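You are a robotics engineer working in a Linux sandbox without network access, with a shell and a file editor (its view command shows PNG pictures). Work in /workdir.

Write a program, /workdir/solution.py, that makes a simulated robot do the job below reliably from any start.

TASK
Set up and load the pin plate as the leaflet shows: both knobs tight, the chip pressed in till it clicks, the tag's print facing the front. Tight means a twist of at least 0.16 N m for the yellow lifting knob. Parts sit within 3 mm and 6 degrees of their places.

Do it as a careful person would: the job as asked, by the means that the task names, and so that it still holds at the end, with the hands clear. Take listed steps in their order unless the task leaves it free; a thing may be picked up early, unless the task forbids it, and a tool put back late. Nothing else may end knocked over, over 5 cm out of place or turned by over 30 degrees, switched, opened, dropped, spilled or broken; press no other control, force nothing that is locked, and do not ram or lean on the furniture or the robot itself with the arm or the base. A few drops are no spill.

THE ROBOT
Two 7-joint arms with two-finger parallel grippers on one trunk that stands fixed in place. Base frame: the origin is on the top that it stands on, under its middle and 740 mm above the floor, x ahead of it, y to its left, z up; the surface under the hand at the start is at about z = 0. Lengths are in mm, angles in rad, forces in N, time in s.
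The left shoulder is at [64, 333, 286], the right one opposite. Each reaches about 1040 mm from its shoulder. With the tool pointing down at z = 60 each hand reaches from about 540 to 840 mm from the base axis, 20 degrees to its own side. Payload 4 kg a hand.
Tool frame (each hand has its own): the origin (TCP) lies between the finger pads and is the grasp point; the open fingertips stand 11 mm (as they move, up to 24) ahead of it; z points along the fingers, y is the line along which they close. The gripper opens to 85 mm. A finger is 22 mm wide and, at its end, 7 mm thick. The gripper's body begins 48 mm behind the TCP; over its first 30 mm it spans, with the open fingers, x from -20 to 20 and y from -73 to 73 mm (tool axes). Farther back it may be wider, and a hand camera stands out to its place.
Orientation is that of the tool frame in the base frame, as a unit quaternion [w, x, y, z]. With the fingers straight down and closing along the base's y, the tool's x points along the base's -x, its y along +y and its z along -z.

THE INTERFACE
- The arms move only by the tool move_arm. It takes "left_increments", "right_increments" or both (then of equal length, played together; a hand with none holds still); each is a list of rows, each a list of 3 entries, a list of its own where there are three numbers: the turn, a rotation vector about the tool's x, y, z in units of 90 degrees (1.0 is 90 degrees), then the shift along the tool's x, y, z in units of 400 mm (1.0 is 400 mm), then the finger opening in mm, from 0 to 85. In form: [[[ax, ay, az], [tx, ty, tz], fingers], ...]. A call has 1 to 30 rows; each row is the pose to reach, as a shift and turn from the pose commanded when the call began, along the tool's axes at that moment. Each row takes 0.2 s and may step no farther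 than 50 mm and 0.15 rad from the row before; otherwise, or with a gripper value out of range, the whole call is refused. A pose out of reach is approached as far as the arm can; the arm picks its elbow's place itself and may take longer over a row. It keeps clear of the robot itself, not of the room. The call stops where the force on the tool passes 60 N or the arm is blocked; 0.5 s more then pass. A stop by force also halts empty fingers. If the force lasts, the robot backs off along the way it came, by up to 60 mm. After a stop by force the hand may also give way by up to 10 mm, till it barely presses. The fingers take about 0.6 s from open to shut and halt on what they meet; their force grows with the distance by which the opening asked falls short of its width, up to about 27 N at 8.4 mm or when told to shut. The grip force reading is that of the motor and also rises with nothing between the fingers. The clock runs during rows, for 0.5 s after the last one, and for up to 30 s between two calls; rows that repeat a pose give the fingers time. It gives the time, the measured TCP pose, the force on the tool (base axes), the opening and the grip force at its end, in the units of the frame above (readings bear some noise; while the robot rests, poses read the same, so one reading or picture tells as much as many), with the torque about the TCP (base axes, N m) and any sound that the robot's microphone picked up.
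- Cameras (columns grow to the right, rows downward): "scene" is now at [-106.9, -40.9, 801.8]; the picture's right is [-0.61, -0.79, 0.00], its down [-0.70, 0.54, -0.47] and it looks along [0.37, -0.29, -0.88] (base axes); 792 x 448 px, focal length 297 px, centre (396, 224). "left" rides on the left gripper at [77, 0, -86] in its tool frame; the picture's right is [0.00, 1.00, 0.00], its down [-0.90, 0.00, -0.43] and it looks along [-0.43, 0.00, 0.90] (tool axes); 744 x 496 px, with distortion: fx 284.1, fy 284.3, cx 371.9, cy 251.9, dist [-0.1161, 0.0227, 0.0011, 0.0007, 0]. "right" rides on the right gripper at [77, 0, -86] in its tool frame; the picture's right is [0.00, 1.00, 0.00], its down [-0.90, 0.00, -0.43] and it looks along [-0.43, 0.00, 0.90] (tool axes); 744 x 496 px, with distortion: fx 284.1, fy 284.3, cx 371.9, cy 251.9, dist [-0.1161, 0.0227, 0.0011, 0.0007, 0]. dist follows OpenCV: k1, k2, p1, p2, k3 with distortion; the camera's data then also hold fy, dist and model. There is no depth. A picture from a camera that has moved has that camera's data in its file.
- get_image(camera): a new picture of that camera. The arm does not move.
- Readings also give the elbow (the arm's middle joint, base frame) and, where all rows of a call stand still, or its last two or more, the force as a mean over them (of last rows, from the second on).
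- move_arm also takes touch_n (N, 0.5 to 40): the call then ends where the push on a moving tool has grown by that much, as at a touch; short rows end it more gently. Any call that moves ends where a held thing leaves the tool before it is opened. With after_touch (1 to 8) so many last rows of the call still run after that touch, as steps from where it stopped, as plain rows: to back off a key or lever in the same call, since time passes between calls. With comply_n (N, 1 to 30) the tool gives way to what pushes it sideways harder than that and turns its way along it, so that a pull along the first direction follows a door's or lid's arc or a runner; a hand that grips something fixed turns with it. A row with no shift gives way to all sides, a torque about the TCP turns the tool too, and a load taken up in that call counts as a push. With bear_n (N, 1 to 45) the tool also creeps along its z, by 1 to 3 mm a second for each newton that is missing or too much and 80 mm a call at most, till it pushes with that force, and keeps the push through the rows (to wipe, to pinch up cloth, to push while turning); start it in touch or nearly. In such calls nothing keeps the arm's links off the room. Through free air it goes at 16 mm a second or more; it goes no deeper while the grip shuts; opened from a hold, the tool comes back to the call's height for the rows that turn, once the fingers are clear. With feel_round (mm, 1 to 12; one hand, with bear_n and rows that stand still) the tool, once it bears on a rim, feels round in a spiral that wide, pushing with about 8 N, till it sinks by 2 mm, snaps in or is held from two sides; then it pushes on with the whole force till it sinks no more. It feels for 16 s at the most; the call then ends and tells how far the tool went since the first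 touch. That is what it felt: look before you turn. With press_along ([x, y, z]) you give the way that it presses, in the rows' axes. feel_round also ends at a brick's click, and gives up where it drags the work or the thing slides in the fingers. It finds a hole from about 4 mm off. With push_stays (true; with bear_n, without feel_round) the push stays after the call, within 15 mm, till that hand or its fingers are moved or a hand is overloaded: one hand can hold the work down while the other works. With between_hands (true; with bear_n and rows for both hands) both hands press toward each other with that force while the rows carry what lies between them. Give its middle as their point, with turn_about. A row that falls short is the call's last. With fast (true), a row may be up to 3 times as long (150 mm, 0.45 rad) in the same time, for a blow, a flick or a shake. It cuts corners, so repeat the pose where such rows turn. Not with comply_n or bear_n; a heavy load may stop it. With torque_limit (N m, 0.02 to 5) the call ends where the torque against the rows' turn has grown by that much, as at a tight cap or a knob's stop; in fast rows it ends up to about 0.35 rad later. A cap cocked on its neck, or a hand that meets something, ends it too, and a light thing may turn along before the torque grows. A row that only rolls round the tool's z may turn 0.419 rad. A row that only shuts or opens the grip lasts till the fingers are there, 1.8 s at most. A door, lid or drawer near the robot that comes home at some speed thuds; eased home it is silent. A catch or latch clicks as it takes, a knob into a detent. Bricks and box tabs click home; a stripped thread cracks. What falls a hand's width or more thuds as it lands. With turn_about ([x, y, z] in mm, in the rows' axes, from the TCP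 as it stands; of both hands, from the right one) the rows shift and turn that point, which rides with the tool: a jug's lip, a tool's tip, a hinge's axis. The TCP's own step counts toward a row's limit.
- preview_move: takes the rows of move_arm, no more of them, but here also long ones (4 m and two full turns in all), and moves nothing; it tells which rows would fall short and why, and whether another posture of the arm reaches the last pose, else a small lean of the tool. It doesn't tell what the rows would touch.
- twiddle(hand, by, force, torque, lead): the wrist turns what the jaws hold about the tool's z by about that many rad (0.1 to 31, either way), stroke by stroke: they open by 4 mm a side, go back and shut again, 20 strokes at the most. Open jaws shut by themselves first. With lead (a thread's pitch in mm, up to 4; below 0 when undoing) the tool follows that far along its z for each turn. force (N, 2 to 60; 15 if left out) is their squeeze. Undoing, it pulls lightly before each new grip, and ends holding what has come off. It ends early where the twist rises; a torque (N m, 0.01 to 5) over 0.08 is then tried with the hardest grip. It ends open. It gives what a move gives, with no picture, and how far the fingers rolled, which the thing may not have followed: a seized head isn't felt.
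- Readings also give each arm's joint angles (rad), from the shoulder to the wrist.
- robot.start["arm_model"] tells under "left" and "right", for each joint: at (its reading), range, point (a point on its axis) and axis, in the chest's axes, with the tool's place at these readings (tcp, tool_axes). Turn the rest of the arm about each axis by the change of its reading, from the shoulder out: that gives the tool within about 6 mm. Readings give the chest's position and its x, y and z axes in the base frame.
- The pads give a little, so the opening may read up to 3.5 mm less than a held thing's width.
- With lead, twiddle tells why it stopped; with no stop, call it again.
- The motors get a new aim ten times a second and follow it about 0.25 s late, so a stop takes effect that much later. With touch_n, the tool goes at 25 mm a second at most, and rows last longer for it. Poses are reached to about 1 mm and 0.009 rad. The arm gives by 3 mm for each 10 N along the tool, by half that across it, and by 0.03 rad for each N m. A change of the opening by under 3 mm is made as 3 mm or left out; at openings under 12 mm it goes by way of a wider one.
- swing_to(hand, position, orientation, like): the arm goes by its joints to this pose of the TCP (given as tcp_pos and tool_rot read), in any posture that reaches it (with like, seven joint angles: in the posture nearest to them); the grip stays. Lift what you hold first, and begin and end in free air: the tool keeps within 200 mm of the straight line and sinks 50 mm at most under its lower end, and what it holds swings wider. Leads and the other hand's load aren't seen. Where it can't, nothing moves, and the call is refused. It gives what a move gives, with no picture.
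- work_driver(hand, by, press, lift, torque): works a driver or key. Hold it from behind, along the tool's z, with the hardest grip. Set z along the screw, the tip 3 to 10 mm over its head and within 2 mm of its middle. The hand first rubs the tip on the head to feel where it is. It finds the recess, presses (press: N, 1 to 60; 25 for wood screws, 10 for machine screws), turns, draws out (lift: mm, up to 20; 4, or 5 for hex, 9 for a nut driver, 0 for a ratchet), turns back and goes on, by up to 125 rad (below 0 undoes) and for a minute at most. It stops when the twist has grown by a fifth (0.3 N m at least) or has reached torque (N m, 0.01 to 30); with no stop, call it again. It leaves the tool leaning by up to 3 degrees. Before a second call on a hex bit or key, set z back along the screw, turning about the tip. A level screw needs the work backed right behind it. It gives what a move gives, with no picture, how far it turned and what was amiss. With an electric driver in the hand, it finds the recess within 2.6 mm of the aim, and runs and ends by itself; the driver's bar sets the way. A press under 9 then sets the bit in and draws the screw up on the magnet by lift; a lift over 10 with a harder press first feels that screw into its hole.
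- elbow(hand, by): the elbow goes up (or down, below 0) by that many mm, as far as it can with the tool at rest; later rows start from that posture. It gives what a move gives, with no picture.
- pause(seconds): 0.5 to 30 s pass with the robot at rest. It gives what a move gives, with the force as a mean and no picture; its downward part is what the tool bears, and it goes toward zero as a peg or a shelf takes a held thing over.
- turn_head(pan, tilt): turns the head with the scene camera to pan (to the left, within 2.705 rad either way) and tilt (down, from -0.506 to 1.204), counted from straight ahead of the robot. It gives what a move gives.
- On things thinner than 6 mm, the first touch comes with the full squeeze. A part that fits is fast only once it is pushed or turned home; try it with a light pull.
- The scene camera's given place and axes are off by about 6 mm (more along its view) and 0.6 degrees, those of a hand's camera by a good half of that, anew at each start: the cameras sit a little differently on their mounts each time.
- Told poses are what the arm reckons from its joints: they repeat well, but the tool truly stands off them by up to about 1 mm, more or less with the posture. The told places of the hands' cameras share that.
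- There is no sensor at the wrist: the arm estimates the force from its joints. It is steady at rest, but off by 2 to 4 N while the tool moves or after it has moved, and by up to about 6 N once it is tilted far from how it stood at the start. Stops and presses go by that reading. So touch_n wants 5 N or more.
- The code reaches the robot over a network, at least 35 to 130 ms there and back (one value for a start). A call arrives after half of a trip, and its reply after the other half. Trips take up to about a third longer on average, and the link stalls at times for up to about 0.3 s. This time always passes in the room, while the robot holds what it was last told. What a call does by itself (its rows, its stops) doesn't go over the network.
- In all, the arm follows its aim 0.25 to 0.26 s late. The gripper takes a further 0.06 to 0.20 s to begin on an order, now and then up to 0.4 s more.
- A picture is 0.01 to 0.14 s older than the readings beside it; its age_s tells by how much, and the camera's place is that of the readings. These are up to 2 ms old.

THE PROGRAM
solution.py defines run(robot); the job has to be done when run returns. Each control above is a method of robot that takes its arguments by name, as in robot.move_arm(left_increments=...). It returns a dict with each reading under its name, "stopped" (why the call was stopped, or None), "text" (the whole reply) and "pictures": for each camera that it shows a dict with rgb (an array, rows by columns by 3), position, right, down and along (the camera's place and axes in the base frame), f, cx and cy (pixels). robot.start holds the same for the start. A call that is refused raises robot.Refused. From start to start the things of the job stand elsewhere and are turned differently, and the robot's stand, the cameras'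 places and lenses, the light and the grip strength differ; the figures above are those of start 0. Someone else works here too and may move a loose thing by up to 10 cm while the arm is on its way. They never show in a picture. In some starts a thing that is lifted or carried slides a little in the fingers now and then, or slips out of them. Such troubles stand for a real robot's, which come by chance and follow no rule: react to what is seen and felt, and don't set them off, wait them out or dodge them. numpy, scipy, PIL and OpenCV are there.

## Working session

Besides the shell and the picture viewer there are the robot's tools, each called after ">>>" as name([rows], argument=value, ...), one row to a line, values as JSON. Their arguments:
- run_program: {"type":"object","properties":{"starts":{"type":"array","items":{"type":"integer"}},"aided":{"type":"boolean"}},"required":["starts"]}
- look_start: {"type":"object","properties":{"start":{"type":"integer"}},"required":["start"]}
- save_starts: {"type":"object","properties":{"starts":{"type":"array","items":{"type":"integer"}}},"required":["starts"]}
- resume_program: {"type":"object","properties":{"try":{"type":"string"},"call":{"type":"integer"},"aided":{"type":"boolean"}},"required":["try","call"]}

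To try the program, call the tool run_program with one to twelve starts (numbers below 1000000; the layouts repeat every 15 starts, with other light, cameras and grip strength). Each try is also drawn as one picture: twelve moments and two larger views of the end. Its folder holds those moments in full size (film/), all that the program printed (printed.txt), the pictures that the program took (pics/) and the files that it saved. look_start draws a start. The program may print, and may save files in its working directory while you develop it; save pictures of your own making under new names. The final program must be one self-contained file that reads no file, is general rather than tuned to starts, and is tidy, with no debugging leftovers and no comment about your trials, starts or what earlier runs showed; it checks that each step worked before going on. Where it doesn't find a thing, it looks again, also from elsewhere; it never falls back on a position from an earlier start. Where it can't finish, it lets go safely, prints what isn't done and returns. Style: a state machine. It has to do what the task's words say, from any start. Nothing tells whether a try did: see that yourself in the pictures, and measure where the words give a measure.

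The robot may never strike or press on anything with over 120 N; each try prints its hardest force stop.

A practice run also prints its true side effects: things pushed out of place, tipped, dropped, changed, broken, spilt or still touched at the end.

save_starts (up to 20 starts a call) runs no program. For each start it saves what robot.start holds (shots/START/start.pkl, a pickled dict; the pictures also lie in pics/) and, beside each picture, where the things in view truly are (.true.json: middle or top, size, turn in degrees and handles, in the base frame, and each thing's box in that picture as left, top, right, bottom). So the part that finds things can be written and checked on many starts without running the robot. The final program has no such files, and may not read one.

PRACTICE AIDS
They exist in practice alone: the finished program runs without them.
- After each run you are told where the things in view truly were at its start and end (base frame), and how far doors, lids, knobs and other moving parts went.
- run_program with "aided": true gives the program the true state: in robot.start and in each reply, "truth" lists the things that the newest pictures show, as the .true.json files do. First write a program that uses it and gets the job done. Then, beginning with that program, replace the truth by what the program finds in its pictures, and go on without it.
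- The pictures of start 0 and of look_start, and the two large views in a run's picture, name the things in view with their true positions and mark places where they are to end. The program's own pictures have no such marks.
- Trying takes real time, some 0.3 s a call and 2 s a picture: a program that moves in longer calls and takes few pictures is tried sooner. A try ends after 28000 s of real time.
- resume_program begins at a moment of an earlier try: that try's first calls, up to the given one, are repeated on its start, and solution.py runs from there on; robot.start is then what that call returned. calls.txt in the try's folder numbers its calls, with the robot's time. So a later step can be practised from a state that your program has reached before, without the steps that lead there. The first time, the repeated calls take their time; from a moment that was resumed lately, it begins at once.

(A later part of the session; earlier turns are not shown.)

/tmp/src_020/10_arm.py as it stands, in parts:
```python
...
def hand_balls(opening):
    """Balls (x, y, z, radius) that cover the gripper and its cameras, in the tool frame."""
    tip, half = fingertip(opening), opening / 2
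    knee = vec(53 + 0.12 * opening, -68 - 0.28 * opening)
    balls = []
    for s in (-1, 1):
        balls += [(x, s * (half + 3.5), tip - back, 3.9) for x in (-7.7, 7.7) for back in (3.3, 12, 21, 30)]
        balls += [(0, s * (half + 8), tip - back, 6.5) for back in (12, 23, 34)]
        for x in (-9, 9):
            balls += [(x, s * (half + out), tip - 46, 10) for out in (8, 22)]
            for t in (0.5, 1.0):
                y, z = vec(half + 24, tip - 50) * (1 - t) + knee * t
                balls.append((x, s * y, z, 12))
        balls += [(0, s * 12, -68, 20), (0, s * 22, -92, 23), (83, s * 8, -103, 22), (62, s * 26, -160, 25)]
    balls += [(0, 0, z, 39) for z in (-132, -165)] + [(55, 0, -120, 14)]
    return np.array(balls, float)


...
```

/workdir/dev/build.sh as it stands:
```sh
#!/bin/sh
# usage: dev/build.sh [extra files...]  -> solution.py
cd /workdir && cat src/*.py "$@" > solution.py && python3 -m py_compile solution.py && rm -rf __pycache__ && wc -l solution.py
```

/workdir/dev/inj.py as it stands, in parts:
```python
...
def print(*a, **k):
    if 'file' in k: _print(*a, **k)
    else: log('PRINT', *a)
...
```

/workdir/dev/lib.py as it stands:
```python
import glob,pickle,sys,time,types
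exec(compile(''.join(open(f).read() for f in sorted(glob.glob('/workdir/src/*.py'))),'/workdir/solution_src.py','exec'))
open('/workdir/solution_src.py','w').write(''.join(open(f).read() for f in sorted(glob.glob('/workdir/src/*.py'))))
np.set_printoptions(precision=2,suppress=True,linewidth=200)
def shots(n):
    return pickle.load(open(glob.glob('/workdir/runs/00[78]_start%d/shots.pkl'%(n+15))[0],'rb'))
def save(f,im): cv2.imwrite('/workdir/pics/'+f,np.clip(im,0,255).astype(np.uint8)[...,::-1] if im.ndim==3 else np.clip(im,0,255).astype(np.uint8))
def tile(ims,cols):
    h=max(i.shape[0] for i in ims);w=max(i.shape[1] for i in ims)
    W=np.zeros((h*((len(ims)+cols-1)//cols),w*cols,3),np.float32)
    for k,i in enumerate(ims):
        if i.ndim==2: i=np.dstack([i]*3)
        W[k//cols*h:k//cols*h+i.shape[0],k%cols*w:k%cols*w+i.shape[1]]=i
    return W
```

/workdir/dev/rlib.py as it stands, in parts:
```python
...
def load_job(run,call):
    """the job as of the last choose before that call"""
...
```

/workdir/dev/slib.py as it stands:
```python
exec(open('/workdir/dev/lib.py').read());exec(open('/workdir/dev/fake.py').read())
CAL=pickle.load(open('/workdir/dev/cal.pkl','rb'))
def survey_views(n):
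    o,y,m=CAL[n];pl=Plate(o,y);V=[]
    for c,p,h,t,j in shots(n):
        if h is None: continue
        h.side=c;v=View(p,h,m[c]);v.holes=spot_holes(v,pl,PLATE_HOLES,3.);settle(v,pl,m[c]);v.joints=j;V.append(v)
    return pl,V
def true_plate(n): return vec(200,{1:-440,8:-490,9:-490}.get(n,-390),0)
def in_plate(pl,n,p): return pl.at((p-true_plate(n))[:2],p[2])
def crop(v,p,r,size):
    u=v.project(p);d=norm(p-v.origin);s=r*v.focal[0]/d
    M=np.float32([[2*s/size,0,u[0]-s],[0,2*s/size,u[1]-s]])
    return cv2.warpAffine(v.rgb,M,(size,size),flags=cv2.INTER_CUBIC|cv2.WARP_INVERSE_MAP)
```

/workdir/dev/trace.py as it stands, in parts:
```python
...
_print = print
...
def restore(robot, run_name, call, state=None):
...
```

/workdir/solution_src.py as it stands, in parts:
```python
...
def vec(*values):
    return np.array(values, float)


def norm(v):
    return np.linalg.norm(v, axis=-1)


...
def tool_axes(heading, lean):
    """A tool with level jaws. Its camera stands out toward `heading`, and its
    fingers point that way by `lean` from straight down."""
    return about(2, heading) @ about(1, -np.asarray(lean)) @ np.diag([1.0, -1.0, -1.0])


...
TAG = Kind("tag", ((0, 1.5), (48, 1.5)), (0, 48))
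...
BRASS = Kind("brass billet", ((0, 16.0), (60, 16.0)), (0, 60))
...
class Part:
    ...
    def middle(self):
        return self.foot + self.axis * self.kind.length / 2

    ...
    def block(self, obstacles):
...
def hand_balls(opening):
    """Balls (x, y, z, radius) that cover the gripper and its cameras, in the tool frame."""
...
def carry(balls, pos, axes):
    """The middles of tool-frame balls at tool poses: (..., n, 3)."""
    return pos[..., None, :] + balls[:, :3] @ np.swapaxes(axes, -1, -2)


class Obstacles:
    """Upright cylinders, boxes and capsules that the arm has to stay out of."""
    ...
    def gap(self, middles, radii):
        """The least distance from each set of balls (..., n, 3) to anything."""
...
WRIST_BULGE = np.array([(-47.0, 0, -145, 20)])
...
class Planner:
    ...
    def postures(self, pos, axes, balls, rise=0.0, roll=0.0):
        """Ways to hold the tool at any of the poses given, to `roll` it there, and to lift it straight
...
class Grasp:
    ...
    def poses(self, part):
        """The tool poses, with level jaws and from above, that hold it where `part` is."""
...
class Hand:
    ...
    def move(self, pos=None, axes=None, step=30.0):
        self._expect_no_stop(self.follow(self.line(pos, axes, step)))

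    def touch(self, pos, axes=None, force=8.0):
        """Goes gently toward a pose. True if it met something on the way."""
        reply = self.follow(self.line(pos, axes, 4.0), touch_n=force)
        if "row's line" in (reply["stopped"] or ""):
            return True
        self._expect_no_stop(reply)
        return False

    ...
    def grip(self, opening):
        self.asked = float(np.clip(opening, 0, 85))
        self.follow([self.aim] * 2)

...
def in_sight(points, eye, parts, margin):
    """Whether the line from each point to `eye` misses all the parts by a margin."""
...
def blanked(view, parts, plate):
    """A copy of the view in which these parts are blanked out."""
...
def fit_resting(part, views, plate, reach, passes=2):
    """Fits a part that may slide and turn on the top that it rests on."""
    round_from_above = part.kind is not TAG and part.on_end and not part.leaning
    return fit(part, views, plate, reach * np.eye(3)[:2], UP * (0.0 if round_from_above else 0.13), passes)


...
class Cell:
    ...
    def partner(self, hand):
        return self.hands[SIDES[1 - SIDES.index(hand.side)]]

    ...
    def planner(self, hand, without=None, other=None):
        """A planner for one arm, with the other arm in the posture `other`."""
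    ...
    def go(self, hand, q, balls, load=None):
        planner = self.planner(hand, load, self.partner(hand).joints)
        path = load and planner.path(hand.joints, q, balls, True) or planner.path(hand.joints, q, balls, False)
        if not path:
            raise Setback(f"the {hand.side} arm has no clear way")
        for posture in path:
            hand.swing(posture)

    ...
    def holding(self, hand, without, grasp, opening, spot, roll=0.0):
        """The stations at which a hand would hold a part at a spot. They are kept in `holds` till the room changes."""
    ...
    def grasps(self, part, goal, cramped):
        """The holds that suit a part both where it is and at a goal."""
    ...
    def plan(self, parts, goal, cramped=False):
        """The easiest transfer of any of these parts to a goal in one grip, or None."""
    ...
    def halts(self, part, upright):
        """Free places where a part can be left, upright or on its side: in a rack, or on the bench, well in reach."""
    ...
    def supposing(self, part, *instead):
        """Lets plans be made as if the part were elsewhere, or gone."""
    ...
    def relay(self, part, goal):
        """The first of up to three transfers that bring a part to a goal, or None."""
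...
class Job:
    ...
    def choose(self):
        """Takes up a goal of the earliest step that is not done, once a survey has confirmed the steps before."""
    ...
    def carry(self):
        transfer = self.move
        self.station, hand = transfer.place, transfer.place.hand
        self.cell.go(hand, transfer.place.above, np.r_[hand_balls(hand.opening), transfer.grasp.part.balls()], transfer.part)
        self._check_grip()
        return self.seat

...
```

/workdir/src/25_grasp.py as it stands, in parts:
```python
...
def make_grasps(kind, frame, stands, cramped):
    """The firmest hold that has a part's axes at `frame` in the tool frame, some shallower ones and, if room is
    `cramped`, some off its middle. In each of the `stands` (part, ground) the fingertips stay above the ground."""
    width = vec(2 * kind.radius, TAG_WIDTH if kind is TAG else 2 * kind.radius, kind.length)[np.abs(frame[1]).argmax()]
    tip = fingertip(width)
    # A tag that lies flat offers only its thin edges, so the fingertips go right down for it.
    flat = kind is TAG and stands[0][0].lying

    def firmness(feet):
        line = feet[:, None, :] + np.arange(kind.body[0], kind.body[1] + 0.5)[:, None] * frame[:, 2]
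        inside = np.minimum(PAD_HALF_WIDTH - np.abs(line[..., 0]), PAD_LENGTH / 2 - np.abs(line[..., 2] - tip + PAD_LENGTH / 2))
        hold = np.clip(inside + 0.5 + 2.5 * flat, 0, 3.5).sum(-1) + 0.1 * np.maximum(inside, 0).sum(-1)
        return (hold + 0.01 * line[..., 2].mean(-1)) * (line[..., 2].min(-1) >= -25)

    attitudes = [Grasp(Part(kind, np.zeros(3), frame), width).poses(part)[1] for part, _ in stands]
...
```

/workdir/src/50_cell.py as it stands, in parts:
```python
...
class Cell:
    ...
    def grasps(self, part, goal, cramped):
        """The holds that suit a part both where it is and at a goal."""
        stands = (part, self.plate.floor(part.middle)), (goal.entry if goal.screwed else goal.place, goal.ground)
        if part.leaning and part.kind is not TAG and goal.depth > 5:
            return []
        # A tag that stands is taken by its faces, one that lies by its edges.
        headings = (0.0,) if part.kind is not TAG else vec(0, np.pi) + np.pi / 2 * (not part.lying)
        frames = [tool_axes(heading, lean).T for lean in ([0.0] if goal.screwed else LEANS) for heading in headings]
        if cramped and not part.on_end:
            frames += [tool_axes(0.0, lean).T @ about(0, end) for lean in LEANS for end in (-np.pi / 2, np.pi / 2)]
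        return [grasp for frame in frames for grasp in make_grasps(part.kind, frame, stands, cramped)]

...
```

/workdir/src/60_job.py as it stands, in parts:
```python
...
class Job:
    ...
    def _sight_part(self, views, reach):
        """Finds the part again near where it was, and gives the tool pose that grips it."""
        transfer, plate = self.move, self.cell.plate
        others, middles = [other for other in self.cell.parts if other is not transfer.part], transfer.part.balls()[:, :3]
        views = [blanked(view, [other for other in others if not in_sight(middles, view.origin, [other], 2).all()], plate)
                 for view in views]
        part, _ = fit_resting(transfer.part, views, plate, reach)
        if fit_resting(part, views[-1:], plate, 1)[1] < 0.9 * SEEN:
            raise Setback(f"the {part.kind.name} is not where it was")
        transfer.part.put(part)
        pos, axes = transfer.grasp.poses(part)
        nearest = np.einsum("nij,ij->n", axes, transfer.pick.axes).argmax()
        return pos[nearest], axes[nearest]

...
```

View /workdir/pics/a.png

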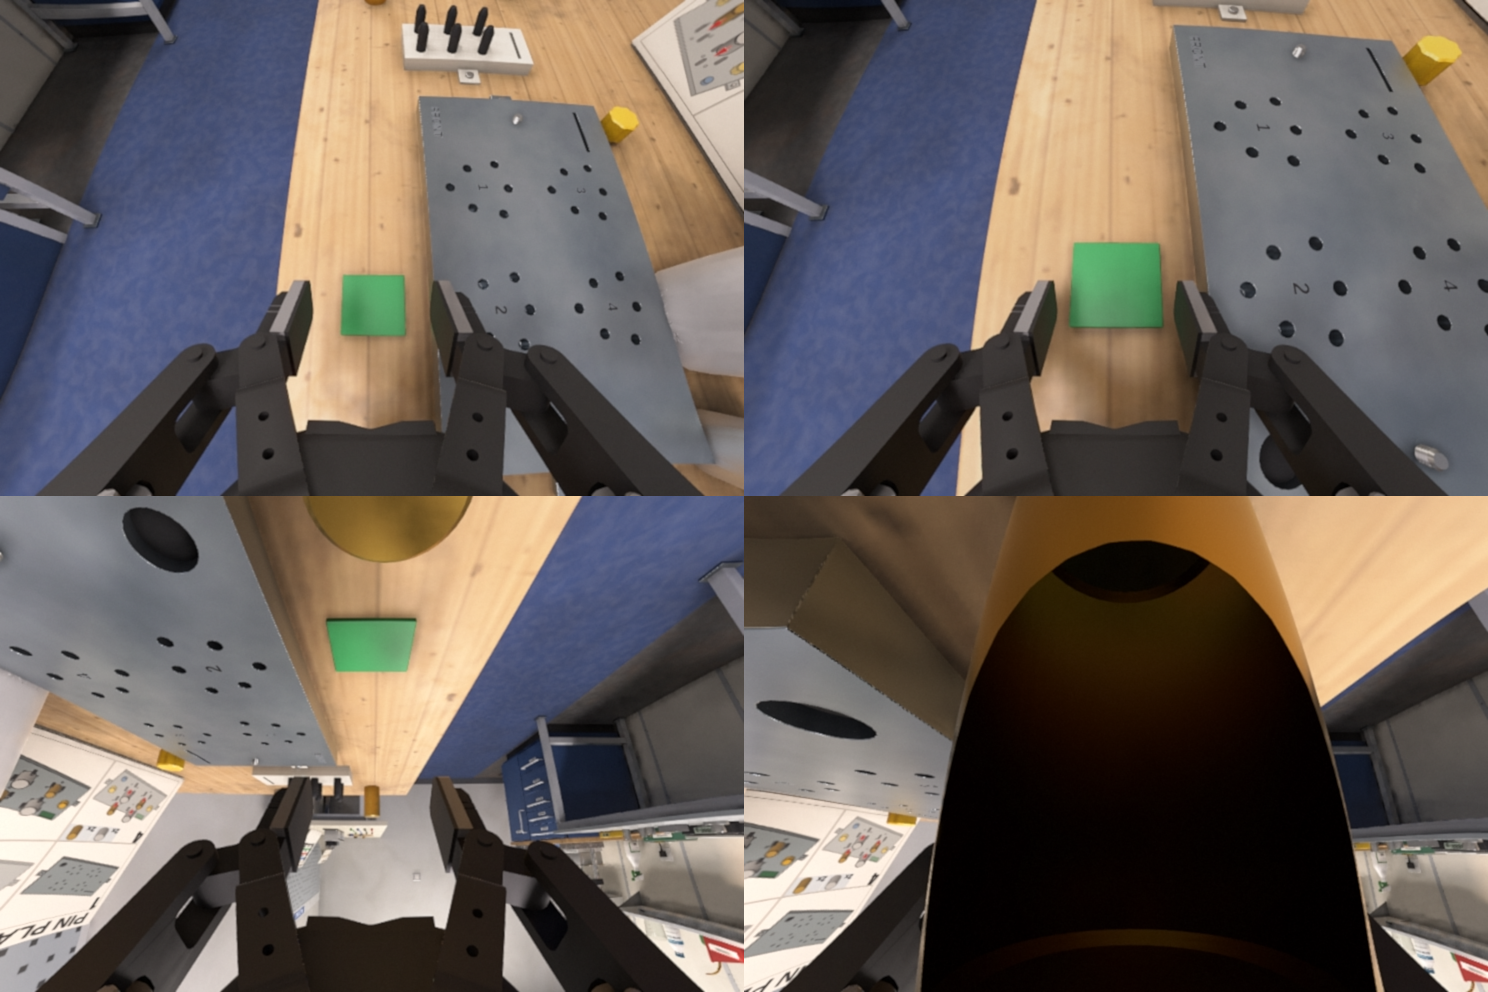

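```bash
cd /workdir; cat > dev/x7.py <<'E'
def run(robot):
    J = restore(robot, '023_start67', 184, 176); c = J.cell; h = c.hands['right']
    h.asked = 56; h.aim = h.pos, h.axes
    B = min((p for p in c.parts if p.kind is BRASS), key=lambda p: norm(p.middle - vec(345, -231, 30)))
    _print('billet', B.middle)
    ob = Obstacles(); B.block(ob)
    def predicted(y, axes):
        balls = np.r_[hand_balls(56), WRIST_BULGE]
        zs = np.arange(140, -60, -0.5); pos = np.stack([np.full_like(zs, B.middle[0]), np.full_like(zs, y), zs], -1)
        g = ob.gap(carry(balls, pos, np.broadcast_to(axes, (len(zs), 3, 3))), balls[:, 3])
        return zs[np.argmax(g < 0)] if (g < 0).any() else None
    def probe(y, axes, top):
        h.move(vec(*h.aim[0][:2], top)); h.move(vec(B.middle[0], y, top), axes)
        hit = h.touch(vec(B.middle[0], y, 26), force=7)
        p = h.pos
        _print('y %.0f' % (y - B.middle[1]), 'hit', hit, 'z %.1f' % p[2], 'F', h.force, 'model', predicted(y, axes), 'edges', [((B.head + vec(0, s, 0) - p) @ h.axes).round() for s in (-16, 16)])
    for lean in (45, 56):
        axes = tool_axes(-np.pi / 2, np.radians(lean))
        for d in (60, 75, 90, 105, 120, 140, 160, 185):
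            probe(B.middle[1] - d, axes, 85)
    h.move(vec(*h.aim[0][:2], 150))
E
dev/build.sh dev/trace.py dev/x7.py
```

```text
2139 solution.py
```

>>> resume_program(try="023_start67", call=184, aided=true)

```text
start 67: the program ran to its end; ended at 528 s after 50 calls; force stops 0; side effects: none; picture: runs/024_start67/film.png
truly, at the start (base frame, mm): nest pin middle [286.0, -668.0, 25.0], turned 90.0 degrees; nest pin middle [286.0, -632.0, 25.0], turned 90.0 degrees; nest pin middle [250.0, -668.0, 25.0], turned 90.0 degrees; nest pin middle [297.0, -197.0, 6.0], turned 177.0 degrees; nest pin middle [286.0, -112.0, 25.0], turned 90.0 degrees; nest pin middle [250.0, -148.0, 25.0], turned 90.0 degrees; nest pin middle [250.0, -632.0, 25.0], turned 90.0 degrees; nest pin middle [214.0, -668.0, 25.0], turned 90.0 degrees; nest pin middle [214.0, -632.0, 25.0], turned 90.0 degrees; nest pin middle [250.0, -112.0, 25.0], turned 90.0 degrees; nest pin middle [214.0, -148.0, 25.0], turned 90.0 degrees; nest pin middle [214.0, -112.0, 25.0], turned 90.0 degrees; brass billet middle [338.0, -772.0, 30.0], turned -149.0 degrees; aluminium billet middle [83.0, -237.0, 30.0], turned 19.0 degrees; aluminium billet middle [145.0, -812.0, 30.0], turned 19.0 degrees; brass billet middle [344.0, -230.0, 30.0], turned 98.0 degrees
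truly, at the end (base frame, mm): nest pin middle [286.0, -668.0, 25.0], turned 90.0 degrees; nest pin middle [286.0, -632.0, 25.0], turned 90.0 degrees; nest pin middle [250.0, -668.0, 25.0], turned 90.0 degrees; nest pin middle [286.0, -148.0, 25.0], turned -32.0 degrees; nest pin middle [286.0, -112.0, 25.0], turned 90.0 degrees; nest pin middle [250.0, -148.0, 25.0], turned 90.0 degrees; nest pin middle [250.0, -632.0, 25.0], turned 90.0 degrees; nest pin middle [214.0, -668.0, 25.0], turned 90.0 degrees; nest pin middle [214.0, -632.0, 25.0], turned 90.0 degrees; nest pin middle [250.0, -112.0, 25.0], turned 90.0 degrees; nest pin middle [214.0, -148.0, 25.0], turned 90.0 degrees; nest pin middle [214.0, -112.0, 25.0], turned 90.0 degrees; brass billet middle [338.0, -772.0, 30.0], turned -149.0 degrees; aluminium billet middle [83.0, -237.0, 30.0], turned 19.0 degrees; aluminium billet middle [145.0, -812.0, 30.0], turned 19.0 degrees; brass billet middle [344.0, -230.0, 30.0], turned 98.0 degrees
billet [ 344.77 -230.78   29.77]
y -60 hit True z 31.0 F [-1.5  2.1 -2. ] model 31.5 edges [array([-10.,   0., -51.]), array([-33.,   0., -74.])]
y -75 hit True z 31.4 F [-2.1  3.7 -0.3] model 26.0 edges [array([-21.,   1., -61.]), array([-43.,   1., -84.])]
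y -90 hit True z 39.2 F [-0.3  2.9 -2.1] model 9.5 edges [array([-37.,   0., -67.]), array([-59.,   0., -90.])]
y -105 hit True z 39.6 F [-0.6  0.4 -3.5] model 5.0 edges [array([-48.,   0., -77.]), array([ -70.,    0., -100.])]
y -120 hit True z 30.0 F [-1.1  2.5 -2.4] model 10.0 edges [array([-52.,   0., -95.]), array([ -74.,    0., -118.])]
y -140 hit False z 25.7 F [-2.1  2.6 -2.2] model 10.0 edges [array([ -63.,    0., -113.]), array([ -85.,    0., -135.])]
y -160 hit False z 26.2 F [-2.9  1.5 -2.5] model 8.5 edges [array([ -77.,    1., -126.]), array([ -99.,    1., -149.])]
y -185 hit False z 26.3 F [-0.7  0.8 -1.8] model None edges [array([ -94.,    0., -145.]), array([-117.,    0., -167.])]
y -60 hit True z 43.2 F [-2.4  2.6 -2.7] model 41.5 edges [array([-11.,  -0., -46.]), array([-28.,  -1., -73.])]
y -75 hit True z 44.9 F [-1.   1.4 -2.8] model 40.5 edges [array([-20.,   0., -57.]), array([-38.,  -0., -84.])]
y -90 hit True z 58.4 F [-2.3  2.  -4.6] model 29.0 edges [array([-40.,   0., -62.]), array([-57.,  -0., -89.])]
y -105 hit True z 58.1 F [-2.5  2.  -2.8] model 24.5 edges [array([-48.,   1., -75.]), array([ -66.,    0., -101.])]
y -120 hit True z 53.7 F [-2.5  1.5 -4.3] model 34.5 edges [array([-52.,  -1., -90.]), array([ -70.,   -1., -117.])]
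y -140 hit True z 40.3 F [-2.9  3.5 -2.9] model 37.5 edges [array([ -52.,   -0., -114.]), array([ -70.,   -0., -141.])]
y -160 hit False z 25.9 F [-1.7  4.2 -4.3] model 37.5 edges [array([ -51.,   -0., -139.]), array([ -68.,   -1., -166.])]
y -185 hit False z 26.4 F [-2.8  1.4 -4.3] model -11.0 edges [array([ -65.,   -0., -160.]), array([ -83.,   -0., -186.])]
```

```bash
cd /workdir; cat > dev/x7.py <<'E'
def run(robot):
    J = restore(robot, '023_start67', 184, 176); c = J.cell; h = c.hands['right']
    h.asked = 56; h.aim = h.pos, h.axes
    B = min((p for p in c.parts if p.kind is BRASS), key=lambda p: norm(p.middle - vec(345, -231, 30)))
    ob = Obstacles(); B.block(ob)
    def predicted(x, y, axes):
        balls = np.r_[hand_balls(h.opening), WRIST_BULGE]
        zs = np.arange(200, -60, -0.5); pos = np.stack([np.full_like(zs, x), np.full_like(zs, y), zs], -1)
        g = ob.gap(carry(balls, pos, np.broadcast_to(axes, (len(zs), 3, 3))), balls[:, 3])
        return zs[np.argmax(g < 0)] if (g < 0).any() else None
    def probe(dx, dy, axes, top, low):
        x, y = B.middle[0] + dx, B.middle[1] - dy
        h.move(vec(*h.aim[0][:2], top)); h.move(vec(x, y, top), axes)
        hit = h.touch(vec(x, y, low), force=7)
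        p = h.pos
        _print('dx', dx, 'dy', dy, 'hit', hit, 'z %.1f' % p[2], 'model', predicted(x, y, axes), 'edges', [((B.head + vec(0, s, 0) - p) @ h.axes).round().astype(int).tolist() for s in (-16, 16)])
    axes = tool_axes(-np.pi / 2, np.radians(56))
    h.move(vec(*h.aim[0][:2], 85)); h.grip(10)
    for dx in (30, 42, 54, 64):
        for dy in (100, 140): probe(dx, dy, axes, 75, 22)
    for dy in (148, 154): probe(0, dy, axes, 75, 22)
    h.move(vec(*h.aim[0][:2], 150))
    axes = tool_axes(np.pi / 2, np.radians(-40))
    _, _, q = P = c.planner(h, None, c.partner(h).joints).postures(vec(345, -321, 150)[None], axes[None], hand_balls(10))
    c.go(h, q[np.argmin(P[0])], hand_balls(10))
    _print('camera side')
    for dx, dys in ((0, (45, 60, 75, 90, 110, 135, 160, 185, 205)), (30, (60, 80, 120, 160)), (45, (80, 120, 160)), (60, (120, 160))):
        for dy in dys: probe(dx, dy, axes, 105, 30)
    h.move(vec(*h.aim[0][:2], 150))
E
dev/build.sh dev/trace.py dev/x7.py
```

```text
2147 solution.py
```

>>> resume_program(try="023_start67", call=184, aided=true)

```text
start 67: the program ran to its end; ended at 630 s after 92 calls; force stops 0; side effects: none; picture: runs/025_start67/film.png
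truly, at the start (base frame, mm): nest pin middle [286.0, -668.0, 25.0], turned 90.0 degrees; nest pin middle [286.0, -632.0, 25.0], turned 90.0 degrees; nest pin middle [250.0, -668.0, 25.0], turned 90.0 degrees; nest pin middle [297.0, -197.0, 6.0], turned 177.0 degrees; nest pin middle [286.0, -112.0, 25.0], turned 90.0 degrees; nest pin middle [250.0, -148.0, 25.0], turned 90.0 degrees; nest pin middle [250.0, -632.0, 25.0], turned 90.0 degrees; nest pin middle [214.0, -668.0, 25.0], turned 90.0 degrees; nest pin middle [214.0, -632.0, 25.0], turned 90.0 degrees; nest pin middle [250.0, -112.0, 25.0], turned 90.0 degrees; nest pin middle [214.0, -148.0, 25.0], turned 90.0 degrees; nest pin middle [214.0, -112.0, 25.0], turned 90.0 degrees; brass billet middle [338.0, -772.0, 30.0], turned -149.0 degrees; aluminium billet middle [83.0, -237.0, 30.0], turned 19.0 degrees; aluminium billet middle [145.0, -812.0, 30.0], turned 19.0 degrees; brass billet middle [344.0, -230.0, 30.0], turned 98.0 degrees
truly, at the end (base frame, mm): nest pin middle [286.0, -668.0, 25.0], turned 90.0 degrees; nest pin middle [286.0, -632.0, 25.0], turned 90.0 degrees; nest pin middle [250.0, -668.0, 25.0], turned 90.0 degrees; nest pin middle [286.0, -148.0, 25.0], turned -32.0 degrees; nest pin middle [286.0, -112.0, 25.0], turned 90.0 degrees; nest pin middle [250.0, -148.0, 25.0], turned 90.0 degrees; nest pin middle [250.0, -632.0, 25.0], turned 90.0 degrees; nest pin middle [214.0, -668.0, 25.0], turned 90.0 degrees; nest pin middle [214.0, -632.0, 25.0], turned 90.0 degrees; nest pin middle [250.0, -112.0, 25.0], turned 90.0 degrees; nest pin middle [214.0, -148.0, 25.0], turned 90.0 degrees; nest pin middle [214.0, -112.0, 25.0], turned 90.0 degrees; brass billet middle [338.0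, -772.0, 30.0], turned -149.0 degrees; aluminium billet middle [83.0, -237.0, 30.0], turned 19.0 degrees; aluminium billet middle [145.0, -812.0, 30.0], turned 19.0 degrees; brass billet middle [344.0, -230.0, 30.0], turned 98.0 degrees
dx 30 dy 100 hit True z 27.5 model 29.0 edges [[-19, 31, -88], [-37, 31, -115]]
dx 30 dy 140 hit False z 22.6 model 31.0 edges [[-37, 30, -124], [-54, 30, -151]]
dx 42 dy 100 hit False z 22.6 model 25.5 edges [[-15, 42, -91], [-33, 42, -118]]
dx 42 dy 140 hit False z 22.7 model 1.0 edges [[-37, 42, -124], [-55, 42, -151]]
dx 54 dy 100 hit False z 22.6 model -10.5 edges [[-15, 54, -91], [-33, 54, -118]]
dx 54 dy 140 hit False z 22.7 model -24.5 edges [[-37, 54, -125], [-55, 54, -151]]
dx 64 dy 100 hit False z 22.8 model None edges [[-15, 64, -91], [-33, 64, -118]]
dx 64 dy 140 hit False z 22.8 model None edges [[-37, 64, -124], [-55, 64, -150]]
dx 0 dy 148 hit False z 22.9 model 37.5 edges [[-42, 1, -131], [-59, 1, -157]]
dx 0 dy 154 hit False z 22.8 model 37.5 edges [[-45, 0, -136], [-63, 0, -163]]
camera side
dx 0 dy 45 hit True z 41.4 model 27.5 edges [[11, 0, -33], [36, 0, -54]]
dx 0 dy 60 hit False z 30.5 model 27.0 edges [[15, 0, -51], [40, 0, -72]]
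dx 0 dy 75 hit False z 30.0 model 17.0 edges [[26, 0, -61], [51, 0, -82]]
dx 0 dy 90 hit False z 30.2 model 7.5 edges [[37, 0, -70], [62, 0, -91]]
dx 0 dy 110 hit True z 51.4 model 55.5 edges [[67, 0, -67], [92, 0, -87]]
dx 0 dy 135 hit True z 50.6 model 56.0 edges [[85, 0, -83], [110, 0, -103]]
dx 0 dy 160 hit False z 29.5 model 50.0 edges [[91, -1, -116], [116, -1, -137]]
dx 0 dy 185 hit False z 30.1 model None edges [[110, 0, -132], [135, 0, -152]]
dx 0 dy 205 hit False z 29.3 model None edges [[125, 0, -146], [150, 0, -166]]
dx 30 dy 60 hit False z 29.9 model 36.5 edges [[15, -30, -51], [39, -30, -72]]
dx 30 dy 80 hit False z 29.7 model 11.0 edges [[30, -30, -64], [54, -30, -85]]
dx 30 dy 120 hit False z 29.7 model 54.5 edges [[60, -30, -90], [85, -30, -111]]
dx 30 dy 160 hit False z 29.1 model 39.0 edges [[90, -30, -116], [115, -30, -137]]
dx 45 dy 80 hit False z 29.2 model 6.5 edges [[29, -45, -65], [54, -45, -85]]
dx 45 dy 120 hit False z 28.7 model -8.0 edges [[60, -45, -91], [84, -46, -112]]
dx 45 dy 160 hit False z 29.2 model 1.0 edges [[90, -45, -116], [115, -45, -137]]
dx 60 dy 120 hit False z 29.5 model None edges [[60, -60, -90], [84, -60, -111]]
dx 60 dy 160 hit False z 29.7 model -7.5 edges [[91, -61, -116], [115, -61, -136]]
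```

```bash
cd /workdir; python3 - <<'E'
p='src/10_arm.py';s=open(p).read()
s=s.replace('''            balls += [(x, s * (half + out), tip - 46, 10) for out in (8, 22)]
''','''            balls += [(x, s * (half + out), tip - 46, 10) for out in (8, 22)] + [(x, s * (half / 2 + 10), tip / 2 - 52, 11)]
''')
s=s.replace('''    balls += [(0, 0, z, 39) for z in (-132, -165)] + [(55, 0, -120, 14)]
''','''    balls += [(0, 0, z, 39) for z in (-132, -165)] + [(55, 0, -120, 14), (-41, 0, -92, 16), (-41, 0, -114, 16)]
''')
open(p,'w').write(s)
p='src/60_job.py';s=open(p).read()
old=s[s.index("        views = [blanked(view, [other for other in others if not in_sight(middles"):s.index("        part, _ = fit_resting(transfer.part, views, plate, reach)")]
new='''        views = [view for view in views if in_sight(middles, view.origin, others, 0).mean() > 0.3] or views[:1]
        views = [blanked(view, [other for other in others if not in_sight(middles, view.origin, [other], 2).all()], plate)
                 for view in views]
'''
s=s.replace(old,new);open(p,'w').write(s)
E
cat > dev/t49.py <<'E'
exec(open('/workdir/dev/rlib.py').read())
J=load_job('023_start69',300);c=J.cell
tag=next(p for p in c.parts if p.kind is TAG);goal=next(g for g in J.goals if g.place.kind is TAG)
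print(tag.middle,tag.frame,[(p.kind.name,p.middle.round()) for p in c.parts if norm(p.middle-tag.middle)<170])
for up in (True,False):
  for halt in list(c.halts(tag,up))[:6]:
    print('halt',up,halt.place.middle,halt.place.axis,halt.place.frame[:,0])
    for cr in (False,True):
        G=c.grasps(tag,halt,cr)
        for g in G:
            n=[(len(c.holding(h,tag,g,g.width+6,tag)),len(c.holding(h,tag,g,g.width+6,halt.entry))) for h in c.hands.values()]
            if any(a or b for a,b in n) and not cr: print('   ',cr,g.part.foot,g.width,np.degrees(np.arcsin([g.poses(s)[1][0,2,0] for s in (tag,halt.entry)])),g.poses(tag)[1][0,:,2],n)
        print('  plan',cr,len(G),bool(c.plan([tag],halt,cr)))
    with c.supposing(tag,halt.place): print('  on',bool(c.plan([halt.place],goal)))
E
OPENBLAS_NUM_THREADS=1 python3 dev/t49.py
```

```text
[ 152.56 -686.55   24.13] [[ 1. -0.  0.]
 [-0. -1.  0.]
 [ 0. -0. -1.]] [('tag', array([ 153., -687.,   24.])), ('pin', array([ 214., -767.,   25.])), ('pin', array([ 214., -731.,   25.])), ('pin', array([ 250., -766.,   25.])), ('pin', array([ 250., -730.,   25.])), ('pin', array([ 286., -766.,   25.])), ('pin', array([ 286., -730.,   25.])), ('brass billet', array([ 126., -666.,   30.])), ('aluminium billet', array([  52., -594.,   30.])), ('knob', array([  68., -749.,   15.]))]
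halt True [ 170.34 -748.57   27.13] [0. 0. 1.] [1. 0. 0.]
  plan False 0 False
  plan True 0 False
  on True
halt False [ 170.34 -748.57   28.13] [-0.  1.  0.] [ 1.  0. -0.]
    False [11. -0.  9.] 3.0 [ 45. -45.] [-0.   -0.71 -0.71] [(0, 5), (0, 0)]
    False [11. -0. 14.] 3.0 [ 45. -45.] [-0.   -0.71 -0.71] [(0, 5), (0, 0)]
    False [23. -0.  3.] 3.0 [ 56.25 -33.75] [-0.   -0.83 -0.56] [(0, 11), (0, 0)]
    False [23. -0.  8.] 3.0 [ 56.25 -33.75] [-0.   -0.83 -0.56] [(0, 11), (0, 0)]
    False [-23.  -0.   3.] 3.0 [-56.25  33.75] [-0.   -0.83 -0.56] [(0, 11), (0, 0)]
    False [-23.  -0.   8.] 3.0 [-56.25  33.75] [-0.   -0.83 -0.56] [(0, 11), (0, 0)]
    False [-11.  -0.   9.] 3.0 [-45.  45.] [-0.   -0.71 -0.71] [(0, 5), (0, 0)]
    False [-11.  -0.  14.] 3.0 [-45.  45.] [-0.   -0.71 -0.71] [(0, 5), (0, 0)]
  plan False 12 False
  plan True 37 False
  on False
halt False [ 170.34 -748.57   28.13] [ 0. -1.  0.] [1. 0. 0.]
    False [17. -0. -4.] 3.0 [ 33.75 -56.25] [ 0.    0.56 -0.83] [(10, 0), (0, 0)]
    False [17. -0.  1.] 3.0 [ 33.75 -56.25] [ 0.    0.56 -0.83] [(10, 0), (0, 0)]
    False [11. -0.  9.] 3.0 [ 45. -45.] [ 0.    0.71 -0.71] [(10, 0), (0, 0)]
    False [11. -0. 14.] 3.0 [ 45. -45.] [ 0.    0.71 -0.71] [(10, 0), (0, 0)]
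    False [23. -0.  3.] 3.0 [ 56.25 -33.75] [ 0.    0.83 -0.56] [(6, 12), (0, 0)]
    False [23. -0.  8.] 3.0 [ 56.25 -33.75] [ 0.    0.83 -0.56] [(4, 12), (0, 0)]
    False [-23.  -0.   3.] 3.0 [-56.25  33.75] [ 0.    0.83 -0.56] [(0, 12), (0, 0)]
    False [-23.  -0.   8.] 3.0 [-56.25  33.75] [ 0.    0.83 -0.56] [(0, 12), (0, 0)]
    False [-11.  -0.   9.] 3.0 [-45.  45.] [ 0.    0.71 -0.71] [(11, 0), (0, 0)]
    False [-11.  -0.  14.] 3.0 [-45.  45.] [ 0.    0.71 -0.71] [(11, 0), (0, 0)]
    False [-17.  -0.  -4.] 3.0 [-33.75  56.25] [ 0.    0.56 -0.83] [(11, 0), (0, 0)]
    False [-17.  -0.   1.] 3.0 [-33.75  56.25] [ 0.    0.56 -0.83] [(11, 0), (0, 0)]
  plan False 12 True
  plan True 37 True
  on False
halt False [ 258.   -122.      1.63] [-1.  0.  0.] [0. 0. 1.]
  plan False 0 False
  plan True 0 False
  on False
halt False [ 258.   -122.      1.63] [-0. -1.  0.] [0. 0. 1.]
  plan False 0 False
  plan True 0 False
  on False
halt False [ 258.   -122.      1.63] [ 1. -0.  0.] [-0.  0.  1.]
  plan False 0 False
  plan True 0 False
  on True
halt False [ 258.   -122.      1.63] [0. 1. 0.] [-0. -0.  1.]
  plan False 0 False
  plan True 0 False
  on False
```

```bash
cd /workdir; cat > dev/t49.py <<'E'
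exec(open('/workdir/dev/rlib.py').read())
J=load_job('023_start69',300);c=J.cell
tag=next(p for p in c.parts if p.kind is TAG);goal=next(g for g in J.goals if g.place.kind is TAG)
t=c.relay(tag,goal);print(t and (t.goal.place.middle,t.goal.place.axis))
halt=list(c.halts(tag,False))[1];stand=next(c.halts(tag,True))
with c.supposing(tag,halt.place):
  for on in (goal,stand):
    for cr in (False,):
        for g in c.grasps(halt.place,on,cr):
            n=[(len(c.holding(h,halt.place,g,g.width+6,halt.place)),len(c.holding(h,halt.place,g,g.width+6,on.entry))) for h in c.hands.values()]
            print('   ',cr,g.part.foot,g.width,np.degrees(np.arcsin([g.poses(s)[1][0,2,0] for s in (halt.place,on.entry)])),g.poses(halt.place)[1][0,:,2],n)
    print(bool(c.plan([halt.place],on)),bool(c.plan([halt.place],on,True)))
E
OPENBLAS_NUM_THREADS=1 python3 dev/t49.py
```

```text
None
    False [26. -0. 36.] 3.0 [ 33.75 -56.25] [-0.    0.56 -0.83] [(11, 0), (0, 0)]
    False [26. -0. 41.] 3.0 [ 33.75 -56.25] [-0.    0.56 -0.83] [(11, 0), (0, 0)]
    False [23. -0. 43.] 3.0 [ 45. -45.] [-0.    0.71 -0.71] [(5, 0), (0, 0)]
    False [23. -0. 48.] 3.0 [ 45. -45.] [-0.    0.71 -0.71] [(5, 0), (0, 0)]
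    False [14. -0. 42.] 3.0 [ 56.25 -33.75] [-0.    0.83 -0.56] [(0, 0), (0, 0)]
    False [14. -0. 47.] 3.0 [ 56.25 -33.75] [-0.    0.83 -0.56] [(0, 0), (0, 0)]
    False [-14.  -0.  42.] 3.0 [-56.25  33.75] [-0.    0.83 -0.56] [(0, 0), (0, 0)]
    False [-14.  -0.  47.] 3.0 [-56.25  33.75] [-0.    0.83 -0.56] [(0, 0), (0, 0)]
    False [-23.  -0.  43.] 3.0 [-45.  45.] [-0.    0.71 -0.71] [(5, 0), (0, 0)]
    False [-23.  -0.  48.] 3.0 [-45.  45.] [-0.    0.71 -0.71] [(5, 0), (0, 0)]
    False [-26.  -0.  36.] 3.0 [-33.75  56.25] [-0.    0.56 -0.83] [(11, 0), (0, 0)]
    False [-26.  -0.  41.] 3.0 [-33.75  56.25] [-0.    0.56 -0.83] [(11, 0), (0, 0)]
False False
    False [26. -0. 36.] 3.0 [ 33.75 -56.25] [-0.    0.56 -0.83] [(11, 0), (0, 0)]
    False [26. -0. 41.] 3.0 [ 33.75 -56.25] [-0.    0.56 -0.83] [(11, 0), (0, 0)]
    False [23. -0. 43.] 3.0 [ 45. -45.] [-0.    0.71 -0.71] [(5, 0), (0, 0)]
    False [23. -0. 48.] 3.0 [ 45. -45.] [-0.    0.71 -0.71] [(5, 0), (0, 0)]
    False [14. -0. 42.] 3.0 [ 56.25 -33.75] [-0.    0.83 -0.56] [(0, 12), (0, 0)]
    False [14. -0. 47.] 3.0 [ 56.25 -33.75] [-0.    0.83 -0.56] [(0, 12), (0, 0)]
    False [-14.  -0.  42.] 3.0 [-56.25  33.75] [-0.    0.83 -0.56] [(0, 12), (0, 0)]
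    False [-14.  -0.  47.] 3.0 [-56.25  33.75] [-0.    0.83 -0.56] [(0, 12), (0, 0)]
    False [-23.  -0.  43.] 3.0 [-45.  45.] [-0.    0.71 -0.71] [(5, 0), (0, 0)]
    False [-23.  -0.  48.] 3.0 [-45.  45.] [-0.    0.71 -0.71] [(5, 0), (0, 0)]
    False [-26.  -0.  36.] 3.0 [-33.75  56.25] [-0.    0.56 -0.83] [(11, 0), (0, 0)]
    False [-26.  -0.  41.] 3.0 [-33.75  56.25] [-0.    0.56 -0.83] [(11, 0), (0, 0)]
False False
```

```bash
cd /workdir; python3 - <<'E'
p='src/50_cell.py';s=open(p).read()
old=s[s.index("        # A tag that stands is taken by its faces"):s.index("        frames = [tool_axes(heading, lean).T for lean in ([0.0]")]
new='''        # A tag is taken by its edges if it lies or is to be laid down, and else by its faces.
        by_faces = not (part.lying or goal.place.lying)
        headings = vec(0, np.pi) + np.pi / 2 * by_faces if part.kind is TAG else (0.0,)
'''
s=s.replace(old,new);open(p,'w').write(s)
E
sed -i 's/^halt=list.*/sys.exit()/' dev/t49.py; OPENBLAS_NUM_THREADS=1 python3 dev/t49.py; cat dev/t40.py; cat dev/t26.py
```

```text
None
# offline: rescue planning for randomly dropped parts
exec(open('/workdir/dev/slib.py').read())
import os
GAP=os.environ.get('GAP')
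def setup(n):
    st=pickle.load(open('/workdir/shots/%d/start.pkl'%n,'rb'))
    J=Job(types.SimpleNamespace(start=st));c=J.cell
    pl,V=survey_views(n);c.plate=pl;c.bench=Bench(V,pl,[vec(0,0,0),vec(60,-330,0)]);c.look_around=lambda s,f:V
    def setq(h,q):
        p,a=h.arm.forward(q);c.readings[h.side+'_joint angles']=q;c.readings[h.side+'_tcp_pos']=p[7]
    for h in c.hands.values(): setq(h,c.parking[h.side]);h.swing=(lambda q,h=h:setq(h,q));h.grip=lambda o:0
    J.survey()
    return J
def test(J,rng,base):
    c=J.cell;c.parts=[Part(k,f.copy(),m.copy()) for k,f,m in base]
    for g in J.goals: g.part=None;g.done=False
    k=rng.integers(12 if GAP else 20)
    for g in J.goals[:k+1]:
        cand=[p for p in J.loose() if p.kind is g.place.kind]
        p=min(cand,key=lambda p:(p.upright,norm(p.middle-g.place.middle)))
        src=p.middle;p.put(g.place);g.part=p;g.done=True
    g.part=None;g.done=False;kind=p.kind
    for _ in range(300):
        t=rng.choice([0,1,rng.uniform(),rng.uniform()]);xy=src+t*(g.place.middle-src)+rng.normal(0,35,3)
        if GAP: xy=c.plate.at(vec(rng.uniform(-40,70),rng.choice([-1,1])*rng.uniform(165,222)),0)
        lying=rng.uniform()<{PIN:1,TAG:1,KNOB:.3,CHIP:.3}.get(kind,.5)
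        h,_=resting(kind,lying)
        fr=about(2,rng.uniform(0,7))@about(1,np.pi*rng.integers(2)*(kind not in BILLETS)-lying*np.pi/2)
        m=vec(*xy[:2],c.plate.floor(xy)+h);q=Part(kind,m-fr[:,2]*kind.length/2,fr)
        pts=m+rng.uniform(-1,1,(6000,3))*35;pts=pts[q.contains(pts)]
        if (c.plate.floor(pts)>pts[:,2]+0.3).any() or any(o.contains(pts).any() for o in c.parts if o is not p): continue
        if any(norm(c.plate.local(pts)-s).min()<4 for s in STUDS): continue
        i,j=((m[:2]-WORK_AREA[0])/MAP_STEP).astype(int)
        if not(0<=i<c.bench.open.shape[0] and 0<=j<c.bench.open.shape[1] and c.bench.open[i,j]): continue
        break
    p.put(q);desc='%2d %-8s %s loc%s z%.0f h%.0f ax%.0f'%(k,kind.name[:8],m[:2].round(),c.plate.local(m).round(),m[2],np.degrees(np.arctan2(q.axis[1],q.axis[0])),q.axis[2])
    t0=time.process_time();seq=[];J.stuck=[];J.drags=0;J.moves=0
    try:
        while not(any(x.part is p for x in J.goals)) and len(seq)<8:
            J.checked_step=3;s=J.choose()
            if s==J.drag:
                d=J.move;J.drags+=1;ac=(d.shift-p.axis*(p.axis@d.shift))*(p.kind is not TAG);p.put(p.moved(d.shift-ac/2));seq.append('drag %s'%d.shift.round());continue
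            if s!=J.fetch: J.goal.done=True;continue
            t=J.move;c.arrive(t.pick,t.opening);c.go(t.pick.hand,t.place.above,np.r_[hand_balls(t.grasp.width),t.grasp.part.balls()],t.part)
            for x in J.goals:
                if x.part is t.part: x.part=None;x.done=False
            t.part.put(t.goal.entry)
            if t.goal.step: t.goal.part=t.part;t.goal.done=True
            seq.append(('' if t.part is p else 'other ')+('goal' if t.goal.step else 'up' if t.goal.place.upright else 'side')+' %.1f'%t.cost)
            if t.part is p and (t.goal.step or t.goal.place.upright): break
            if t.part is not p and t.goal.step: seq.append('SKIPPED');break
    except Setback as e: seq.append('SETBACK '+str(e))
    print(desc,seq,'%.0fs'%(time.process_time()-t0),flush=True)
n,seed,cnt=map(int,sys.argv[1:4])
J=setup(n);base=[(p.kind,p.foot,p.frame) for p in J.cell.parts]
for i in range(seed,seed+cnt):
    print(i,end=' ');test(J,np.random.default_rng(i),base)
# offline dry run of the planning over a layout
exec(open('/workdir/dev/slib.py').read())
def dry(n):
    st=pickle.load(open('/workdir/shots/%d/start.pkl'%n,'rb'))
    J=Job(types.SimpleNamespace(start=st));c=J.cell
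    pl,V=survey_views(n);c.plate=pl;c.bench=Bench(V,pl,[vec(0,0,0),vec(60,-330,0)]);c.look_around=lambda s,f:V
    def setq(h,q):
        p,a=h.arm.forward(q);c.readings[h.side+'_joint angles']=q;c.readings[h.side+'_tcp_pos']=p[7]
    for h in c.hands.values(): setq(h,c.parking[h.side]);h.swing=(lambda q,h=h:(setq(h,q),vias.append(1)));h.grip=lambda o:0
    J.survey();print('layout',n,len(c.parts));flip=n in(0,12)
    while not all(g.done for g in J.goals):
        t0=time.time();vias=[];J.checked_step=3;s=J.choose()
        if s==J.fetch:
            t=J.move;c.arrive(t.pick,t.opening);c.go(t.pick.hand,t.place.above,np.r_[hand_balls(t.grasp.width),t.grasp.part.balls()],t.part)
            print('  ',show(t),'swings',len(vias),'%.1fs'%(time.time()-t0),flush=True)
            t.part.foot,t.part.frame=t.goal.entry.foot,t.goal.entry.frame
            if t.goal.step: t.goal.part=t.part;t.goal.done=not t.goal.proud
        else:
            g=J.goal
            if s==J.press: stn=c.tip_station(g.part,g.place.head,0,0,np.radians(np.arange(-20,21,5)))
            else: stn=c.tip_station(g.part,vec(*g.place.foot[:2],g.ground+3),29.2,41.2,roll=STROKE)
            c.arrive(stn,42);print('     ',s.__name__,stn.hand.side,'c%.1f'%stn.cost,np.round(lean_of(stn.axes)),stn.above)
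            if s==J.press and flip:
                flip=False;f=g.place.moved(np.zeros(3),vec(0,np.pi,0));g.part.foot,g.part.frame,g.part=f.foot,f.frame,None
            else: g.done=True;g.part.foot=g.place.foot
for n in map(int,sys.argv[1:]):
    try: dry(n)
    except Setback as e: print('SETBACK',e)
```

```bash
cd /workdir; sed -i 's/flat = kind is TAG and stands\[0\]\[0\].lying/flat = kind is TAG and any(part.lying for part, _ in stands)/' src/25_grasp.py; OPENBLAS_NUM_THREADS=1 python3 dev/t49.py; cat > dev/t50.py <<'E'
exec(open('/workdir/dev/rlib.py').read())
J=load_job('023_start69',300);c=J.cell
tag=next(p for p in c.parts if p.kind is TAG);goal=next(g for g in J.goals if g.place.kind is TAG)
halt=list(c.halts(tag,False))[2]
for g in c.grasps(tag,halt,False):
    n=[(len(c.holding(h,tag,g,g.width+6,tag)),len(c.holding(h,tag,g,g.width+6,halt.entry))) for h in c.hands.values()]
    print('   ',g.part.foot,g.width,np.degrees(np.arcsin([g.poses(s)[1][0,2,0] for s in (tag,halt.entry)])),g.poses(tag)[1][0,:,2],n)
J.checked_step=3
J.goals=[goal];J.choose();print(J.move.part.kind.name,J.move.goal.place.middle)
E
OPENBLAS_NUM_THREADS=1 python3 dev/t50.py
```

```text
(array([ 352.  , -302.  ,    1.63]), array([-0., -1.,  0.]))
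    [16. -0. 11.] 50.0 [ 33.75 -56.25] [-0.56  0.   -0.83] [(11, 0), (0, 0)]
    [14. -0. 16.] 50.0 [ 45. -45.] [-0.71  0.   -0.71] [(11, 11), (0, 13)]
    [13. -0. 18.] 50.0 [ 56.25 -33.75] [-0.83  0.   -0.56] [(10, 12), (0, 13)]
    [-13.  -0.  18.] 50.0 [-56.25  33.75] [-0.83  0.   -0.56] [(10, 12), (0, 13)]
    [-14.  -0.  16.] 50.0 [-45.  45.] [-0.71  0.   -0.71] [(11, 11), (0, 13)]
    [-16.  -0.  11.] 50.0 [-33.75  56.25] [-0.56  0.   -0.83] [(11, 12), (0, 9)]
tag [ 352.   -302.      1.63]
```

```bash
cd /workdir; export OPENBLAS_NUM_THREADS=1; (python3 dev/t26.py 0 1 2 3 4 5 6 > /tmp/d1.txt 2>&1 &) ; timeout 570 python3 dev/t26.py 7 8 10 11 12 13 14 > /tmp/d2.txt 2>&1; cat /tmp/d1.txt /tmp/d2.txt | grep -E "layout|SETBACK|RELAY|Error|c([5-9]|[1-9][0-9])\." | cut -c1-190
```

```text
layout 0 20
   chip [ 267. -263.]U->[ 354. -428.] RELAY lying right c3.6 open36 pick(l56 h-120) place(l-34 h-90) foot[-2. -0. 20.] swings 4 3.8s
layout 1 20
   knob [  40. -234.]->[270. -92.] RELAY left c2.9 open41 pick(l-22 h120) place(l-22 h180) foot[ 8. -0. 28.] swings 5 9.3s
layout 2 20
   pin [ 205. -592.]L->[ 131. -337.] left c5.3 open24 pick(l45 h-85) place(l-45 h15) foot[14. -0. 43.] swings 4 0.4s
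layout 3 20
   pin [ 285. -633.]->[ 130. -339.] right c5.1 open24 pick(l56 h-150) place(l56 h180) foot[-24.  -0.  37.] swings 3 3.4s
layout 4 20
   knob [  18. -510.]->[196. -42.] RELAY right c2.9 open41 pick(l-22 h-90) place(l-22 h-30) foot[ 8. -0. 28.] swings 4 7.8s
layout 5 20
layout 6 20
   pin [ 286. -148.]->[ 131. -338.] right c5.2 open24 pick(l56 h135) place(l56 h180) foot[-24.  -0.  37.] swings 3 3.5s
   knob [  34. -531.]->[274. -46.] RELAY right c2.6 open41 pick(l-22 h-90) place(l-22 h-30) foot[ 8. -0. 28.] swings 4 8.1s
layout 7 20
   pin [ 296. -198.]L->[ 354. -348.] RELAY lying left c2.6 open24 pick(l11 h-92) place(l11 h-90) foot[-22.  -0.  17.] swings 2 13.7s
   knob [  84. -526.]->[ 354. -326.] RELAY right c3.6 open41 pick(l-22 h-15) place(l-22 h-45) foot[ 8. -0. 28.] swings 4 8.2s
layout 8 20
   knob [  79. -229.]->[246. -90.] RELAY left c2.5 open41 pick(l45 h-150) place(l45 h-150) foot[-14.  -0.  26.] swings 3 9.9s
layout 10 20
   pin [ 284. -633.]->[ 130. -338.] right c5.1 open24 pick(l56 h-150) place(l56 h180) foot[-24.  -0.  37.] swings 3 3.5s
layout 11 20
layout 12 20
   chip [ 267. -262.]U->[ 356. -326.] RELAY lying right c4.2 open36 pick(l56 h-120) place(l-34 h-90) foot[-2. -0. 20.] swings 4 3.6s
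layout 13 20
   knob [  35. -556.]->[ 201. -518.] right c6.0 open41 pick(l0 h-45) place(l0 h-15) foot[ 0. -0. 37.] swings 3 0.5s
```

```bash
cd /workdir; tail -3 /tmp/d2.txt | cut -c1-150; pgrep -f t26; dev/build.sh dev/trace.py
```

```text
   aluminium billet [254.  -5.]->[ 155. -440.] left c2.4 open56 pick(l56 h-165) place(l56 h-120) foot[-40.  -0.  38.] swings 3 2.5s
   aluminium billet [ 258. -778.]->[ 247. -337.] right c2.7 open56 pick(l-11 h-60) place(l-11 h-0) foot[13. -0. 55.] swings 3 3.6s
   brass billet [ 346. -492.]->[ 247. -441.] right c2.0 open44 pick(l-11 h-30) place(l-11 h-60) foot[10. -0. 57.] swings 2 2.3s
2120 solution.py
```

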